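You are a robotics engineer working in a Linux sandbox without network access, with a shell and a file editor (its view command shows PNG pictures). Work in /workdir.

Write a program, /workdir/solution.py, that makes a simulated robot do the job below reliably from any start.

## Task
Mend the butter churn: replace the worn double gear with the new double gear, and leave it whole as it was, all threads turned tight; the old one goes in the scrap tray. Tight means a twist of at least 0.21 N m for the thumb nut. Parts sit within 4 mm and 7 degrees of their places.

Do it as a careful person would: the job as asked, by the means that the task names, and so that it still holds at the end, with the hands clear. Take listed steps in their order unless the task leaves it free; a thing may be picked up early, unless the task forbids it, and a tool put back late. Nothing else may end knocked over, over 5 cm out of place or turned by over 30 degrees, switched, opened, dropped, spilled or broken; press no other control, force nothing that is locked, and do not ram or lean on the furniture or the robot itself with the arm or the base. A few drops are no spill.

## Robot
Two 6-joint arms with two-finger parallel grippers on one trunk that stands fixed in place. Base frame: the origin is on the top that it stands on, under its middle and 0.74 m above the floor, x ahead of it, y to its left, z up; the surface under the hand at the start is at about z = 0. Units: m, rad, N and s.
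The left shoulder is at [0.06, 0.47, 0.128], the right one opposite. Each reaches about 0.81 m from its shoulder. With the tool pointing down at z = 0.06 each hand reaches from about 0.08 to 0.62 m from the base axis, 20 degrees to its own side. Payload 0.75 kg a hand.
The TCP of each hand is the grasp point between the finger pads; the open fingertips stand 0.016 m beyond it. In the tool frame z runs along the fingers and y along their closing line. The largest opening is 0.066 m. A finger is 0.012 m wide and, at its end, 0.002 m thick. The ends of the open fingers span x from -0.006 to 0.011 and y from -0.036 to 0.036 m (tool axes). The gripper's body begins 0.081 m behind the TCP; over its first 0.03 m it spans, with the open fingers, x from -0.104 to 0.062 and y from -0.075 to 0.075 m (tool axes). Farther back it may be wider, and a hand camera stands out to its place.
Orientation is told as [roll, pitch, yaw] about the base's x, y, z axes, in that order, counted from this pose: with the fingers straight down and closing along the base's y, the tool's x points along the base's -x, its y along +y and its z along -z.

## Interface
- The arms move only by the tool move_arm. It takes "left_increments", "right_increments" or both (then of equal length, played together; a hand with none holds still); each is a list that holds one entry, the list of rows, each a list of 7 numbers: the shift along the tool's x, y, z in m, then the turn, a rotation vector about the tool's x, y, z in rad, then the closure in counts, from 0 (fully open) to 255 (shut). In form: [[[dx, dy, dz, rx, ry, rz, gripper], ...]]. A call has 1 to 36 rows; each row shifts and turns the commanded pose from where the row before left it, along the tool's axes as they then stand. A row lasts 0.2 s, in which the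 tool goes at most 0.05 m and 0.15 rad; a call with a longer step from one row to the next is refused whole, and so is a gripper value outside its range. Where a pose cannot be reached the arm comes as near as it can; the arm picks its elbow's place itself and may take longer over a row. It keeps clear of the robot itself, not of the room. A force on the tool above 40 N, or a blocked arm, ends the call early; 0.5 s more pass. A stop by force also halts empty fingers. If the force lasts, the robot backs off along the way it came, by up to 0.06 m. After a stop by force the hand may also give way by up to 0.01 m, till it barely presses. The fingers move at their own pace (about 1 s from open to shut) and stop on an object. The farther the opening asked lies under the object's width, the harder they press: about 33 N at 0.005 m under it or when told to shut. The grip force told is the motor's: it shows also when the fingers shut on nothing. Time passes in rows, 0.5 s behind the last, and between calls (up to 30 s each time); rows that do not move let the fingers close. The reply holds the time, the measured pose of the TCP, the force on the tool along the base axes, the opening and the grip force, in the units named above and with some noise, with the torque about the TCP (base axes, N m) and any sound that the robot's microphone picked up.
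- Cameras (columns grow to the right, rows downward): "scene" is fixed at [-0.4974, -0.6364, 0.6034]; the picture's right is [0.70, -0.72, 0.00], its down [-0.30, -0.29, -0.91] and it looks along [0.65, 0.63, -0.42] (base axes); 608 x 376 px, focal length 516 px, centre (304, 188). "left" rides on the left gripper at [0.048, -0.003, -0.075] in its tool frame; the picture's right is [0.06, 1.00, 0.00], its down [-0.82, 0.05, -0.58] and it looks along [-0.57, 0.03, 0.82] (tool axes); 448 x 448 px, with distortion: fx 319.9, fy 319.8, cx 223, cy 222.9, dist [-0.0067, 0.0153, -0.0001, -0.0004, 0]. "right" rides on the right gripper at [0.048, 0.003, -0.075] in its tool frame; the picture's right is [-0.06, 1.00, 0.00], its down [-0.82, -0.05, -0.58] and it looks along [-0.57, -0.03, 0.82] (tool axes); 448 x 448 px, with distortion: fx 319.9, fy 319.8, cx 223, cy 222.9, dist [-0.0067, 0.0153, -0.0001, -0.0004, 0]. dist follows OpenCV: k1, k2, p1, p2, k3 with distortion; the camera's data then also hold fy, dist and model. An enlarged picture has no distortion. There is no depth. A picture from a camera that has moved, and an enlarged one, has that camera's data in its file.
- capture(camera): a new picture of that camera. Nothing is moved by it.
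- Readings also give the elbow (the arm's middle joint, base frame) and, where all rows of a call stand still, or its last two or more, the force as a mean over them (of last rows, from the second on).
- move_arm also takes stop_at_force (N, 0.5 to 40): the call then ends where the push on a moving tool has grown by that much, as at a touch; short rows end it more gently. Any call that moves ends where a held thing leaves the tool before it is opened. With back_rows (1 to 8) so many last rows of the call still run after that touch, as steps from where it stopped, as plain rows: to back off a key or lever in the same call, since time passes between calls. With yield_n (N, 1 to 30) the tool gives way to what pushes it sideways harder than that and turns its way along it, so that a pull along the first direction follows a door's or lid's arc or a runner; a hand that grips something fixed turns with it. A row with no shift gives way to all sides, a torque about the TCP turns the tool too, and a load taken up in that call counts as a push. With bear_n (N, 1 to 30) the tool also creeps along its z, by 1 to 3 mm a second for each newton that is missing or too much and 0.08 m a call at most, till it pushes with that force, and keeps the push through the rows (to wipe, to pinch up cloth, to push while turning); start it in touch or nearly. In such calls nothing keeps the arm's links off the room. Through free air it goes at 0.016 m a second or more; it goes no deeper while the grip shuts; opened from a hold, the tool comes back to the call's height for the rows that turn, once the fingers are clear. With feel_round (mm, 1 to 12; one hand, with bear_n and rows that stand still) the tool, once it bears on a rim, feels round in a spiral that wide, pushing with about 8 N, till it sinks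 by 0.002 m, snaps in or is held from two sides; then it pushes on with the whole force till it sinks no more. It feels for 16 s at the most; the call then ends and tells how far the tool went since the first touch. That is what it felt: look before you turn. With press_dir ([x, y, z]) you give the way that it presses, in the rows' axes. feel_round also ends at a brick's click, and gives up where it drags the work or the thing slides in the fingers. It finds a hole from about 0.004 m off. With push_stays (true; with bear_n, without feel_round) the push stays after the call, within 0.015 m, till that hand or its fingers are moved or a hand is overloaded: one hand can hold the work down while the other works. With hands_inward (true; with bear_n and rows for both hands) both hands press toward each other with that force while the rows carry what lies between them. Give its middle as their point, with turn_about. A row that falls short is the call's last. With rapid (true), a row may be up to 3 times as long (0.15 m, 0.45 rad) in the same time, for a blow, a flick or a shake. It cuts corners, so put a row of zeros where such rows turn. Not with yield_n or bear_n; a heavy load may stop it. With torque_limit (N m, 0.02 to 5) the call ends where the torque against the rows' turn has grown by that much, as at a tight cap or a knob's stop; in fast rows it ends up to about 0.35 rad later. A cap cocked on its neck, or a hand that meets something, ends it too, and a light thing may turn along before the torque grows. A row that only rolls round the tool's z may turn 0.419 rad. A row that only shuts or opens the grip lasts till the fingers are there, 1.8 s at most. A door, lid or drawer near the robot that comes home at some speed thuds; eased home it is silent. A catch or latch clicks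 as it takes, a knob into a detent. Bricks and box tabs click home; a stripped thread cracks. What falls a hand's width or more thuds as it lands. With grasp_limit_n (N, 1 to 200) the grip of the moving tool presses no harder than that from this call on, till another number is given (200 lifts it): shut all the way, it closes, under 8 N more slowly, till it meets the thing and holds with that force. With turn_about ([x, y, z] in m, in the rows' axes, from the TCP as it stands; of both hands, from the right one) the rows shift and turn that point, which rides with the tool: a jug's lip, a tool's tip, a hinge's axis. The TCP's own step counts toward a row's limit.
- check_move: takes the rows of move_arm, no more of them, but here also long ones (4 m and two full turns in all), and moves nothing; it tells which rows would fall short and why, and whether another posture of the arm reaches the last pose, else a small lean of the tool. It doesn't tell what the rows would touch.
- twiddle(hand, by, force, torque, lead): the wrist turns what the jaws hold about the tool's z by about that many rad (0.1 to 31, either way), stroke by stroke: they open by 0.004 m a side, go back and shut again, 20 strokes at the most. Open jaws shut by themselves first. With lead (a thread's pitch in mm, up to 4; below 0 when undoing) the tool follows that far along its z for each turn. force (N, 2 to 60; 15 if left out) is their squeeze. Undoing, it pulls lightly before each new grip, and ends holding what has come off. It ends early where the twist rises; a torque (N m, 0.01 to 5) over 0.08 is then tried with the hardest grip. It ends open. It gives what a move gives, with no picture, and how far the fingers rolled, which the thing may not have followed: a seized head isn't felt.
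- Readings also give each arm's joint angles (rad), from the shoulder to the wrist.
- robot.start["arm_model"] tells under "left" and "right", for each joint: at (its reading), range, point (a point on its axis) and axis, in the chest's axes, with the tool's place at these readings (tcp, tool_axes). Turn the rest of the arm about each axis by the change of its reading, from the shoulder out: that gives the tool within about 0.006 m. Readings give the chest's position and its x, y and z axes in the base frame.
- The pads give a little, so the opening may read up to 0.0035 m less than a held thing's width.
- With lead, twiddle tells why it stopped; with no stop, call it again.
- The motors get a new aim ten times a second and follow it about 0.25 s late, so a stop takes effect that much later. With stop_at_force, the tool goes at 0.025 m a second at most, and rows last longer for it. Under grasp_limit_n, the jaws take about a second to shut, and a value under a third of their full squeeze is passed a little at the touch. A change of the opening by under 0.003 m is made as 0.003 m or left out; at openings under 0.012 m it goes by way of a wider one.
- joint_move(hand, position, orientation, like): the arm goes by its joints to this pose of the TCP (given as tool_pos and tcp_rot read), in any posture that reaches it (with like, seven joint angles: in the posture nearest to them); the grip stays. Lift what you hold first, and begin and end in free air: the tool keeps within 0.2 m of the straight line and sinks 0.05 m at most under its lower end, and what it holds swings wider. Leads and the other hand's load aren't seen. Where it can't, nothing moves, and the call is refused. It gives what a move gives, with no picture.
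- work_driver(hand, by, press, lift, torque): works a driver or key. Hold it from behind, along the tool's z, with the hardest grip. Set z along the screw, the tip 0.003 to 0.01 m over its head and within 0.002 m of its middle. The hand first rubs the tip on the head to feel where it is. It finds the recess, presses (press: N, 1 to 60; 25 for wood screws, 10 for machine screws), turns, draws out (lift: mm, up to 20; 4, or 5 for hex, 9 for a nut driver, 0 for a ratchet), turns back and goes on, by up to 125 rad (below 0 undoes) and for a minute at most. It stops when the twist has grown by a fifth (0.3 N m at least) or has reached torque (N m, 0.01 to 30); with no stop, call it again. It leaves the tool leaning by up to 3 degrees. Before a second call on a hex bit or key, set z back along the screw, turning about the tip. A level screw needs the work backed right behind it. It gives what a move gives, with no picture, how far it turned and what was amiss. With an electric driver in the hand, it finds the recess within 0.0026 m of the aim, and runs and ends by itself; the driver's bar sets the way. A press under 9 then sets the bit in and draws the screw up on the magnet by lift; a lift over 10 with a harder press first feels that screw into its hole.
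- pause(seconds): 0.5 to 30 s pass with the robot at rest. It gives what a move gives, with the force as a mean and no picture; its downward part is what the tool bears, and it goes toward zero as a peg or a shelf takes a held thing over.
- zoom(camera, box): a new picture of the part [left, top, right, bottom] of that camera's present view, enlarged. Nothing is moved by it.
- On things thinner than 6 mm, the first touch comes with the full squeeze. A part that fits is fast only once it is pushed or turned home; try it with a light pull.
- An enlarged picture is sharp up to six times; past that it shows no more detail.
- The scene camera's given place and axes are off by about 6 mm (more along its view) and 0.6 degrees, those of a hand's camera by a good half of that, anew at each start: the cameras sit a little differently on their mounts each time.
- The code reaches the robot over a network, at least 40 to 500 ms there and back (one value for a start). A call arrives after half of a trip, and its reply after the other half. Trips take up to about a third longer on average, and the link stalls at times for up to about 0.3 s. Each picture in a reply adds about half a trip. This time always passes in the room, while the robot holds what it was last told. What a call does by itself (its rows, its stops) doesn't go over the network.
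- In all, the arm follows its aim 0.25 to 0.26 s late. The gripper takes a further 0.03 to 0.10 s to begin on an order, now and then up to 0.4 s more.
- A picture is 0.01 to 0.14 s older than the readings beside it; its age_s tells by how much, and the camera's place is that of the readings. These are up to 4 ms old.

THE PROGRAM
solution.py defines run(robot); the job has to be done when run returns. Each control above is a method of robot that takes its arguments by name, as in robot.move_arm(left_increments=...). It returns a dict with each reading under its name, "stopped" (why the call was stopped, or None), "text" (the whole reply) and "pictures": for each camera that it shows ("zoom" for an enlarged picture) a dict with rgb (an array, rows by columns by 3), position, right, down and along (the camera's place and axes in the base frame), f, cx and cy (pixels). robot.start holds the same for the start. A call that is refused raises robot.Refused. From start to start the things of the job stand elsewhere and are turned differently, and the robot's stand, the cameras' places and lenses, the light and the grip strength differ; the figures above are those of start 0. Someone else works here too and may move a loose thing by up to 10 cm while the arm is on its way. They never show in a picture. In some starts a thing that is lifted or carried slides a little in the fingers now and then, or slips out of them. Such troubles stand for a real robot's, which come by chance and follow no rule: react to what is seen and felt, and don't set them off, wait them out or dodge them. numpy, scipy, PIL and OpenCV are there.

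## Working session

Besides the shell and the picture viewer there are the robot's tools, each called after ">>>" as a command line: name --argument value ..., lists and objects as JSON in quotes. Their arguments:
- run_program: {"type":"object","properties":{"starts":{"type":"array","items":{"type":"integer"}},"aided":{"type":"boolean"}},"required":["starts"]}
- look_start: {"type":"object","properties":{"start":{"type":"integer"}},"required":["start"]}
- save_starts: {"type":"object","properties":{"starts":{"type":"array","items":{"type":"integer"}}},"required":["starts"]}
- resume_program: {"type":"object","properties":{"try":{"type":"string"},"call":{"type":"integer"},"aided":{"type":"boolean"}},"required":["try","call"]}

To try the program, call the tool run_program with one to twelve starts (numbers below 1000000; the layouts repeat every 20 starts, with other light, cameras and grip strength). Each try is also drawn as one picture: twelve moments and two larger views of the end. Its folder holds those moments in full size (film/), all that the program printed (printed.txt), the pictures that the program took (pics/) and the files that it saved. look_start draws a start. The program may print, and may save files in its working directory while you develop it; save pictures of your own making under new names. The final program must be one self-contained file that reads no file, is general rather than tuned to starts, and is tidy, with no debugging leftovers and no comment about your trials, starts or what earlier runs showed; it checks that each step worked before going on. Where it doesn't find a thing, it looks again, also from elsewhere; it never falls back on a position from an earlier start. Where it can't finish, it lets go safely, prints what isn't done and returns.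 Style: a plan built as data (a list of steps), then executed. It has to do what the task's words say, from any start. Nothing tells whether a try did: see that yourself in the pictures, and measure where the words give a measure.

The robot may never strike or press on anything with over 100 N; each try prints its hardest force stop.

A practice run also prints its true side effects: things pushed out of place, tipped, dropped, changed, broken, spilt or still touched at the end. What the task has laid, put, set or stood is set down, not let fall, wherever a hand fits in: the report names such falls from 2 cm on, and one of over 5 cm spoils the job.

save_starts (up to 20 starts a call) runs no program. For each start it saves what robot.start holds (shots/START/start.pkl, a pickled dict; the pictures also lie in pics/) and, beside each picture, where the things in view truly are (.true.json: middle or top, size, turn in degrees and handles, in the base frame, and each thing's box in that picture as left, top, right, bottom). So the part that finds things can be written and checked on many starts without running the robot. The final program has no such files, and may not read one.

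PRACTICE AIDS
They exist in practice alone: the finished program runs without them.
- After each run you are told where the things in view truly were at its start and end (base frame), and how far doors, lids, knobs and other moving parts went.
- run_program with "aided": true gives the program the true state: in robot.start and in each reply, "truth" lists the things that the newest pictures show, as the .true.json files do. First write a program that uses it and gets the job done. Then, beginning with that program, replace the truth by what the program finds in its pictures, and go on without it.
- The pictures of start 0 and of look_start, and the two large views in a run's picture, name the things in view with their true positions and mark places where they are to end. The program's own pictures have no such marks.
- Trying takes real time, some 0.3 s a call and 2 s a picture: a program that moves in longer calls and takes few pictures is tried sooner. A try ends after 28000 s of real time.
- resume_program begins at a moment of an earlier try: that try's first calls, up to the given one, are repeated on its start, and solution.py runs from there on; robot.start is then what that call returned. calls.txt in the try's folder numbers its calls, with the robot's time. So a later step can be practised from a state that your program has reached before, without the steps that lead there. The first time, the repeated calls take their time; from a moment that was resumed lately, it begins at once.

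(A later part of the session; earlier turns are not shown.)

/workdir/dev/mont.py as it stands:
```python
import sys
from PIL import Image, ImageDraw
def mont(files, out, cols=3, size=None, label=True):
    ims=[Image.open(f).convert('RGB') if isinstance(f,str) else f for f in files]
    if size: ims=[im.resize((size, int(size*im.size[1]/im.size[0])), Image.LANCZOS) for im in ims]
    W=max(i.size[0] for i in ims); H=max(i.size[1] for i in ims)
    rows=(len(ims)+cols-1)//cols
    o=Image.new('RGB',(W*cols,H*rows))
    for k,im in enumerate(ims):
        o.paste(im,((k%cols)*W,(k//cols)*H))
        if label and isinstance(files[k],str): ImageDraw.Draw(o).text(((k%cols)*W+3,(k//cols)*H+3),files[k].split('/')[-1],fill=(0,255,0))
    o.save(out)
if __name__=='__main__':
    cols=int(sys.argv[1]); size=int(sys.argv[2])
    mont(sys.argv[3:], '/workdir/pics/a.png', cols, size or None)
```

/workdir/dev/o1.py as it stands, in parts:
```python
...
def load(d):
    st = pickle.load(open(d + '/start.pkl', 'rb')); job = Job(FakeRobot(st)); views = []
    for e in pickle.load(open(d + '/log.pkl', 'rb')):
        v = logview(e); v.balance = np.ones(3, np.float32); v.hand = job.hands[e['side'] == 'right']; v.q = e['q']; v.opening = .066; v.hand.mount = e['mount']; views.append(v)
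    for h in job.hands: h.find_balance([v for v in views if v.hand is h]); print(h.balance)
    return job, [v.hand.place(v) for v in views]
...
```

```bash
cd /workdir; ls dev runs; cat dev/dev.py dev/mk.sh dev/p0.py dev/p2.py dev/sim.py dev/show.sh dev/v.py dev/ed.py; nproc
```

```text
dev:
bare.py
dev.py
e1.py
e10.py
e11.py
e2.py
e3.py
e4.py
e5.py
e6.py
e7.py
e8.py
e9.py
ed.py
f1.py
f2.py
f3.py
fit1.pkl
kin.py
lay.py
layouts.pkl
lib.py
lib0.py
lib1.py
m1.py
m2.py
mk.sh
mont.py
o1.py
p0.py
p1.py
p2.py
p3.py
p4.py
path.py
r1.py
r2.py
rechart.py
sf.py
shapefit.py
show.sh
sim.py
src_ctx2
st17.py
t1.py
t2.py
t3.py
t4.py
t5.py
t6.py
t7.py
t8.py
t9.py
thick.py
tone.py
v.py
vis.py

runs:
002_start1
003_start17
004_start17
005_start8
006_start16
007_start17
008_start16
008_start4
009_start17
010_start10
010_start13
010_start19
010_start2
011_start2
012_start2
013_start2
014_start2
014_start22
015_start2
015_start6
016_start2
016_start6
017_start24
017_start8
018_start1
018_start12
018_start21
018_start5
019_start5
019_start8
020_start40
020_start41
020_start42
020_start43
020_start44
020_start46
020_start47
020_start49
020_start50
020_start51
021_start41
021_start43
022_start43
023_start43
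024_start60
024_start65
024_start68
024_start71
025_start71
025_start72
025_start73
025_start85


# ================================================================ DEV
import pickle, time, os, sys, traceback
from PIL import Image
np.set_printoptions(precision=2, suppress=True, linewidth=200)
LOG, MOVES, DEV = [], [], dict(step='', job=None)
def dump(): pickle.dump(LOG, open('log.pkl', 'wb')); pickle.dump(MOVES, open('moves.pkl', 'wb'))
def notes(r): return [l for l in r['text'].split('\n') if not l.startswith(('left_', 'right_', 'chest', 'clock', 'truth')) and 'joints allow' not in l]
def truth(r, name): return [x for x in r.get('truth', []) if x['name'] == name]
def mmdeg(d): return np.r_[d[:3] * 1e3, np.degrees(d[3:])]
def caller(k=2):
    f = sys._getframe(k); names = []
    while f and len(names) < 3 and f.f_code.co_name not in ('carry_out', 'run2'):
        if not f.f_code.co_name.startswith(('_', '<')) and f.f_code.co_name not in ('follow',): names.append(f.f_code.co_name)
        f = f.f_back
    return '<'.join(names)
_send = Hand.send
def _logged(self, rows, **how):
    e = dict(side=self.side, q0=self.q.copy(), aim=self.aim.copy(), sag=self.sag.copy(), rows=np.array(rows), how=how, bias=self.bias.copy(), who=caller(), step=DEV['step'])
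    ok = _send(self, rows, **how); r = self.reply
    e.update(q=self.q.copy(), ok=ok, t=r['clock'], F=self.reading('contact_force'), M=self.reading('moment'), w=self.opening); MOVES.append(e)
    miss = mmdeg(gap(self.T, DEV.pop('goal'))) if 'goal' in DEV else ''
    n = ' | '.join(x[:110] for x in notes(r) if not x.startswith('stops so far')).replace('the force on the tool changed by as much as was asked; the commanded pose now lie', 'F')
    print('    %s #%d t%.0f %s p' % (self.side[0], self.robot._n, r['clock'], e['who']), self.T[:3, 3] * 1e3, 'r%.2f' % self.q[5], 'miss', miss, 'F', e['F'], 'Mz %.2f w%.1f' % (e['M'][2], self.opening * 1e3), n)
    return ok
Hand.send = _logged
_twist = Hand.twist
def _tw(self, *a):
    g = self.reading('grip_force'); ok = _twist(self, *a); print('    TWIST', a[0], ok, 'grip', g, notes(self.reply), 'yaws', [x['yaw'] for n in ('thumb nut', 'gear bridge') for x in truth(self.reply, n)]); return ok
Hand.twist = _tw
_follow = Hand.follow
def _f(self, path, *a, **k):
    DEV['goal'] = self.forward(path[-1]); return _follow(self, path, *a, **k)
Hand.follow = _f
def state(job):
    nm = lambda on: None if on is None else getattr(on, 'name', None) or on.side
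    return dict(v=1, hands=[{k: copy(getattr(h, k)) for k in ('bias', 'mount', 'balance', 'aim', 'sag', 'closure', 'q', 'opening')} for h in job.hands],
                things={n: (nm(t.on), copy(t.place)) for n, t in job.things.items()}, room={k: getattr(job.room, k).copy() for k in ('bare', 'table', 'strange')}, busy=nm(job.busy), reserved={p.name: T.copy() for p, T in job.reserved.items()})
def restore(job, s, pose_too=False):
    if 'v' not in s:
        s['v'] = 1
        for k in ('bias', 'aim', 'sag', 'q'): s['hands'][0][k][5] *= -1
    by = lambda n: None if n is None else job.things.get(n) or job.hands[n == 'right']
    for h, d in zip(job.hands, s['hands']):
        for k, v in d.items():
            if pose_too or k not in ('q', 'opening'): setattr(h, k, copy(v))
    for n, (on, place) in s['things'].items():
        job.things[n].on, job.things[n].place = by(on), copy(place)
    for k, v in s.get('room', {}).items(): setattr(job.room, k, v.copy())
    job.busy = by(s['busy']); job.reserved = {by(n): T for n, T in s.get('reserved', {}).items()}
_look = Hand.look
def _l(self):
    v = _look(self); v.no = len(LOG); s = state(DEV['job']); s.pop('room')
    LOG.append(dict(tag=DEV['step'], who=caller(), side=self.side, rgb=v.rgb, T=v.T, focal=v.focal, centre=v.centre, lens=v.lens, fingers=[T for _, T in v.fingers], q=v.q, state=s, fits=[], call=self.robot._n))
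    return v
Hand.look = _l
_see = Scene.see
def _s(self, view, thing):
    before = thing.T.copy(); DEV['fits'] = []; ok = _see(self, view, thing)
    print('  see[%d]' % view.no, thing.name, ok, ' '.join('%.2f/%d' % (m.score, m.count) for m in DEV['fits']), 'change', mmdeg(gap(thing.T, before, PLATE.middle if thing is self.churn else (0, 0, 0))),
          *(('place', mmdeg(gap(thing.place, getattr(thing, 'seat', np.eye(4))))) if thing.on is self.churn else ('tilt %.1f z %.1f' % (tilt_of(thing.T) / DEG, thing.T[2, 3] * 1e3),)))
    LOG[view.no]['fits'].append((thing.name, thing.T.copy(), ok)); return ok
Scene.see = _s
_match, _search = match, search
def match(*a, **k):
    m = _match(*a, **k)
    if not DEV.get('in'): DEV.setdefault('fits', []).append(m)
    return m
def search(*a, **k):
    DEV['in'] = True; m = _search(*a, **k); DEV['in'] = False; DEV.setdefault('fits', []).append(m); return m
_rec = Scene.recognise
def _r(self, view, thing, spot, yaws=None):
    DEV['fits'] = []; f = _rec(self, view, thing, spot, yaws)
    print('  recognise[%d]' % view.no, thing.name, spot * 1e3, ' '.join('%.2f/%d' % (m.score, m.count) for m in DEV['fits']), f.T[:3, 3] * 1e3, 'yaw %.1f tilt %.1f' % (yaw_of(f.T) / DEG, tilt_of(f.T) / DEG))
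    LOG[view.no]['fits'].append((thing.name, f.T.copy(), f.score > SURE)); return f
Scene.recognise = _r
def draw(view, items, others=(), scale=1):
    im = cv2.resize(view.rgb, None, fx=scale, fy=scale, interpolation=cv2.INTER_CUBIC)
    for k, it in enumerate(items):
        P, _ = view.edges([it], [x for j, x in enumerate(items) if j != k] + list(others), 3.0)
        for u, v in (view.project(P) + .5) * scale - .5:
            cv2.circle(im, (int(round(u * 16)), int(round(v * 16))), 8, [(0, 255, 0), (0, 255, 255), (255, 0, 255), (0, 0, 255), (255, 255, 0)][k % 5], -1, cv2.LINE_AA, 4)
    return im
_Job_init = Job.__init__
def _ji(self, robot):
    _Job_init(self, robot); DEV['job'] = self
    if RESUME:
        restore(self, pickle.load(open(RESUME, 'rb')))
Job.__init__ = _ji
_carry = carry_out
def carry_out(job, *step):
    DEV['step'] = ' '.join(step); t = time.time(); c = time.process_time(); n = job.hands[0].robot._n
    pickle.dump(state(job), open('state_%04d.pkl' % n, 'wb'))
    print('==', DEV['step'], 'from call', n)
    ok = _carry(job, *step); print('   done', ok, 'real %.0f cpu %.0f' % (time.time() - t, time.process_time() - c))
    if step[0] == 'look_round': print('bias', *[np.r_[np.degrees(h.bias[:6]), mmdeg(h.bias[6:])] for h in job.hands], *[(n, t.T[:3, 3] * 1e3, round(yaw_of(t.T) / DEG)) for n, t in job.things.items() if t.on is None and t.place is not None], sep='\n   ')
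    pickle.dump(state(job), open('state_%04d.pkl' % job.hands[0].robot._n, 'wb')); dump(); return ok
RESUME = None
_run = run
class Tee:
    def __init__(s, f): s.f = f
    def write(s, x): s.f.write(x); s.f.flush()
    def flush(s): pass
def run(robot):
    sys.stdout = Tee(open('out.txt', 'w'))
    if RESUME: robot.start = dict(robot.start, pictures=pickle.load(open(os.path.dirname(RESUME) + '/start.pkl', 'rb'))['pictures'])
    pickle.dump(dict(robot.start), open('start.pkl', 'wb'))
    try: _run(robot)
    except Exception: traceback.print_exc(file=sys.stdout); raise
    finally:
        dump(); sys.stdout = sys.__stdout__
        print(''.join(l for l in open('out.txt') if not l.startswith((' ', '==', 'bias')))[-900:])
#!/bin/sh
cd /workdir && cat src/[a-z]_*.py dev/dev.py dev/$1.py > solution.py && python3 -c "import solution; solution.run"

RESUME='/workdir/runs/021_start43/state_0221.pkl'
PLAN=PLAN[PLAN.index(('lay_aside','crank gear')):]
"""offline dry run of the plan after look_round, with ideal arms and blind trust"""
exec(open('/workdir/dev/v.py').read().split("if __name__")[0])
VERB=os.environ.get('V')
def dry(d):
    job,L=loadrun(d); DEV['job']=job
    restore(job,pickle.load(open(sorted(glob.glob(d+'/state_*'))[1],'rb')),True)
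    out=[]; worst=[1,'']; cnt=[0,0]
    def follow(self,path,step=.035,touching=False,**how):
        cnt[0]+=1
        if not touching and 'stop_at_force' not in how and step>.02:
            env=job.envelope(self); c=min(env.of_arm(q) for q in path[:-3] or path)
            c0=min(env.of_arm(self.q),env.of_arm(path[-1]))
            if c<min(c0-.004,.012): out.append('[route %.0f<%.0f]'%(c*1e3,c0*1e3))
        self.q=path[-1].copy()
        if touching: self.q=self.solve(raised(self.T,.012 if how['stop_at_force']==4 else .006),self.q)
        self.aim=self.q.copy(); return not touching
    def send(self,rows,**how):
        cnt[0]+=1
        if any(r[5] for r in rows): self.q=self.aim.copy()
        self.opening=MAX_OPENING*(1-self.closure/255)
        if self.closure==255: self.opening=min((p for p in job.things.values() if isinstance(p,Part)),key=lambda p:length(apply(p.T,(p.tips+FINGER_TIP)*UP)-self.T[:3,3])).width
        return 'torque_limit' not in how
    Hand.follow,Hand.send=follow,send
    def look(self): cnt[1]+=1
    Hand.look=look
    Scene.see=lambda self,view,thing: True
    def tighten(self,*a):
        for n in job.things.values():
            if 'nut' in n.name and n.on is job.churn: n.place=n.seat.copy()
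        return True
    Hand.twist=tighten
    def close_on(self,hand,part):
        env=self.envelope(hand,[part,*(self.group(self.churn) if part.on is self.churn else ())],part.opening)
        out.append('%s%.0f'%(hand.side[0].upper(),env.of_arm(hand.q)*1e3)); _close(self,hand,part)
    Job.close_on=close_on
    def roll_range(self,hand):
        r=_rr(self,hand); out.append('roll %.1f'%(r[1]-r[0])); return r
    Job.roll_range=roll_range
    ims=[]; line=[]
    for step in PLAN[1:]:
        t=time.time(); out.clear()
        try: getattr(job,step[0])(*step[1:])
        except Failed as e: out.append('FAIL '+str(e)); line.append(' '.join([step[-1]]+out)); break
        line.append(' '.join([step[-1]]+out)+(' (%.0fs)'%(time.time()-t) if time.time()-t>4 else ''))
        if step[0]=='scrap': ims.append(mapim(job.room,job.items()))
    print(d,cnt,' | '.join(line),flush=True)
    return ims[0] if ims else mapim(job.room,job.items())
_close,_rr=Job.close_on,Job.roll_range
if __name__=='__main__':
    from multiprocessing import Pool
    ims=Pool(2).map(dry,sys.argv[1:])
    save([i[40:460,100:720] for i in ims],4,465,'/workdir/pics/b.png')
#!/bin/sh
# show.sh run from to
sed -n "/== $2/,/== ${3:-NONE}/p" runs/$1/out.txt | sed 's/  */ /g; s/\[ /[/g; s/ \]/]/g; s/stopped in row \([0-9]*\) ([a-z]* hand): the force on the tool changed.*/STOP\1/; s/<insert<fit//; s/<insert<screw_on//; s/<screw_on//' | cut -c1-${W:-190}
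"""usage: v.py rundir cols size idx... : montage of logged views with fits drawn (idx may be a:b)"""
exec(open('/workdir/dev/lib.py').read())
def loadrun(d):
    class FakeRobot:
        class Refused(Exception): pass
        _n = 0
    r = FakeRobot(); r.start = pickle.load(open(d + '/start.pkl', 'rb'))
    return Job(r), pickle.load(open(d + '/log.pkl', 'rb'))
def getview(job, L, k):
    e = L[k]; restore(job, e['state'], True); v = logview(e); v.hand = job.hands[e['side'] == 'right']; v.q = v.hand.q; v.opening = v.hand.opening; v.balance = v.hand.balance; v.no = 0
    if not LOG: LOG.append(dict(fits=[]))
    return v
def mapim(room, items=()):
    im = np.zeros(room.bare.shape + (3,), np.uint8); im[room.table] = 70; im[room.bare] = 200; im[room.strange] = (im[room.strange] * .4 + [150, 0, 0]).astype(np.uint8)
    im = cv2.resize(im, None, fx=5, fy=5, interpolation=cv2.INTER_NEAREST)
    for shape, T in list(items) + room.body:
        for p in apply(T, shape.dots): cv2.circle(im, tuple(int(x) for x in ((p - room.CORNER) / CELL * 5 + 2)[[1, 0]]), 1, (0, 0, 255), -1)
    return im[::-1, ::-1].copy()
if __name__ == '__main__':
    job, L = loadrun(sys.argv[1]); ims = []
    idx = [k for a in sys.argv[4:] for k in (range(*map(int, a.split(':'))) if ':' in a else [int(a)]) if k < len(L)]
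    for k in idx:
        v = getview(job, L, k); items = []
        for name, T, ok in L[k]['fits']:
            t = job.things[name]; t.put(T, t.on)
        seen = {m.name: m for name, T, ok in L[k]['fits'] for m in job.group(job.things[name])}
        sc = 2 if int(sys.argv[3]) > 448 else 1
        im = draw(v, [m.item for m in seen.values()] + (job.room.body if os.environ.get('BODY') else []), v.fingers, sc) if not os.environ.get('RAW') else v.rgb.copy()
        cv2.putText(im, '%d %s' % (k, L[k]['tag']), (4, 20 * sc), 0, .6 * sc, (255, 255, 0), 2); ims.append(im)
    save(ims, int(sys.argv[2]), int(sys.argv[3]))
def sub(p, *pairs):
    s=open(p).read()
    for a,b in pairs:
        assert s.count(a)==1,(p,a,s.count(a)); s=s.replace(a,b)
    open(p,'w').write(s)
def cut(p, start, end, new):
    s=open(p).read(); a=s.index(start); b=s.index(end,a) if end else len(s)
    open(p,'w').write(s[:a]+new+s[b:])
2
```

```bash
cd /workdir; cat dev/lib.py; python3 - <<'E'
import pickle
L=pickle.load(open('runs/025_start71/log.pkl','rb'))
print(len(L)); print([(k,e['tag'],e['side'][0]) for k,e in enumerate(L) if k==0 or L[k-1]['tag']!=e['tag']])
E
grep -n "left the tool" runs/025_start73/out.txt runs/021_start41/out.txt | cut -c1-330; sed -n 160,168p runs/025_start73/calls.txt | cut -c1-200
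```

```text
import sys, pickle, glob, json, os, time
_src = ''.join(open(f).read() for f in sorted(glob.glob('/workdir/src/[a-z]_*.py')))
exec(compile(_src + open('/workdir/dev/dev.py').read(), 'all', 'exec'))
sys.path.insert(0, '/workdir/dev')
from mont import mont
def logview(e):
    v = View.__new__(View); v.rgb = e['rgb']; v.size = np.array(v.rgb.shape[1::-1]); v.T = e['T'].copy(); v.focal = e['focal']; v.centre = e['centre']; v.lens = e['lens']
    v.light = v.blurred(.7) + 8
    v.fingers = [(FINGERS[s], T) for s, T in zip(FINGERS, e['fingers'])]
    return v
def save(ims, cols, size=None, name='/workdir/pics/a.png'):
    mont([Image.fromarray(i) for i in ims], name, cols, size)
def fileview(f):
    j = json.load(open(f[:-4] + '.json')); j['rgb'] = np.array(Image.open(f).convert('RGB')); v = View(j); v.fingers = []; return v
112
[(0, 'look_round', 'l'), (22, 'lay_aside cap', 'r'), (25, 'lay_aside crank', 'r'), (28, 'lay_aside collar', 'r'), (31, 'unscrew first nut', 'l'), (41, 'unscrew second nut', 'r'), (52, 'lay_aside bridge', 'r'), (55, 'lay_aside crank gear', 'r'), (58, 'scrap worn gear', 'l'), (61, 'fit new gear', 'l'), (65, 'fit crank gear', 'r'), (69, 'fit bridge', 'r'), (73, 'screw_on second nut', 'r'), (85, 'screw_on first nut', 'l'), (97, 'fit collar', 'r'), (104, 'fit crank', 'r'), (108, 'fit cap', 'r')]
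runs/025_start73/out.txt:180:    r #165 t314 travel<bring<park p [ 125.39 -144.59  253.83] r-2.57 miss [-114.78 -125.1   191.41    0.26   -0.71  157.63] F [-0.8 -2.6 -1.4] Mz -0.02 w0.0 stopped in row 4 (right hand): the held thing left the tool; the commanded pose is now the measured one
runs/021_start41/out.txt:170:    r #157 t309 travel<bring<park p [ 132.14 -119.44  215.27] r-1.80 miss [102.18 110.23 153.11   0.    -0.25  81.99] F [ 0.   0.2 -0.5] Mz 0.01 w0.0 heard: thud | stopped in row 10 (right hand): the held thing left the tool; the commanded pose is now the measured one
160 306.4 s move_arm
161 309.9 s move_arm
162 310.7 s move_arm
163 312.2 s move_arm
164 314.4 s move_arm
165 316.0 s move_arm
166 321.6 s move_arm
167 321.7 s capture
168 327.8 s move_arm
```

```bash
cd /workdir; RAW=1 python3 dev/v.py runs/025_start71 4 448 2 3 14 24 27 30 54 57 60 61 65 104; sed -n 172,182p runs/025_start73/out.txt | cut -c1-250; sed -n 164,172p runs/021_start41/out.txt | cut -c1-250
```

```text
    r #157 t302 go<settle<regrip p [ 114.36 -160.98  205.69] r2.85 miss [-1.11  0.42 -2.52 -0.28  0.14 -0.34] F [ 0.2 -0.2 -0.7] Mz 0.03 w43.0 
    r #158 t303 go<settle<regrip p [ 116.68 -162.26  208.91] r2.85 miss [ 1.21 -0.85  0.7  -0.17 -0.24 -0.23] F [ 0.5  0.  -2. ] Mz -0.02 w43.0 
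    r #159 t304 go<settle<regrip p [ 114.35 -161.11  209.03] r2.84 miss [-1.12  0.29  0.82  0.03  0.08  0.18] F [-0.4  1.2 -0.3] Mz 0.01 w43.0 
    r #160 t305 go<settle<regrip p [ 115.84 -160.94  208.09] r2.84 miss [ 0.37  0.46 -0.12  0.19 -0.19  0.27] F [0.6 1.4 0.7] Mz 0.02 w43.0 
    r #161 t306 grip<regrip<unscrew p [ 115.71 -161.12  207.92] r2.84 miss  F [0.7 0.6 1. ] Mz 0.02 w29.0 
    r #162 t310 turn<unscrew p [ 115.4  -161.04  207.96] r-2.84 miss  F [-1.3  2.2  4.8] Mz 0.01 w29.0 
    r #163 t311 grip<close_on<unscrew p [ 115.4  -161.04  207.96] r-2.84 miss  F [0.  1.8 4.2] Mz -0.01 w29.0 
    r #164 t312 go<unscrew p [ 115.46 -161.45  221.94] r-2.84 miss [ 0.06 -0.42  0.98 -0.06 -0.1  -0.12] F [ 0.5  0.3 -2.4] Mz -0.03 w29.0 
    r #165 t314 travel<bring<park p [ 125.39 -144.59  253.83] r-2.57 miss [-114.78 -125.1   191.41    0.26   -0.71  157.63] F [-0.8 -2.6 -1.4] Mz -0.02 w0.0 stopped in row 4 (right hand): the held thing left the tool; the commanded pose is now the me
    r #166 t316 grip<feel<bring p [ 125.39 -144.39  254.04] r-2.57 miss  F [ 0.5 -0.4 -0.6] Mz 0.01 w66.0 
unscrew: the first nut slipped out of the fingers
    r #151 t297 go<settle<regrip p [223.64 -82.64 207.21] r2.85 miss [ 0.98  1.3   0.54  0.26 -0.06 -0.11] F [1.4 3.1 0.5] Mz 0.01 w42.1 
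    r #152 t298 go<settle<regrip p [223.15 -84.04 205.38] r2.84 miss [ 0.49 -0.1  -1.29 -0.07  0.09 -0.11] F [1.2 2.3 1. ] Mz 0.04 w42.1 
    r #153 t299 grip<regrip<unscrew p [222.75 -84.04 205.28] r2.84 miss  F [2.7 5.5 0.7] Mz 0.01 w28.5 
    r #154 t303 turn<unscrew p [222.39 -82.82 206.72] r-2.84 miss  F [1.3 3.4 3.7] Mz -0.01 w28.5 
    r #155 t304 grip<close_on<unscrew p [222.29 -82.92 206.72] r-2.85 miss  F [2.1 3.4 1.6] Mz -0.06 w28.5 
    r #156 t305 go<unscrew p [222.29 -83.41 219.73] r-2.84 miss [ 0.   -0.49  0.01 -0.07 -0.09 -0.1 ] F [-1.3 -1.7 -2.7] Mz 0.00 w28.5 
    r #157 t309 travel<bring<park p [ 132.14 -119.44  215.27] r-1.80 miss [102.18 110.23 153.11   0.    -0.25  81.99] F [ 0.   0.2 -0.5] Mz 0.01 w0.0 heard: thud | stopped in row 10 (right hand): the held thing left the tool; the commanded pose is no
unscrew: the right hand was stopped on its way
    r #158 t314 travel<bring<park p [  29.45 -229.89   61.14] r-0.05 miss [-0.51 -0.21 -1.02  0.33  0.14  0.37] F [-0.8  0.3  1.2] Mz 0.02 w0.0 
```

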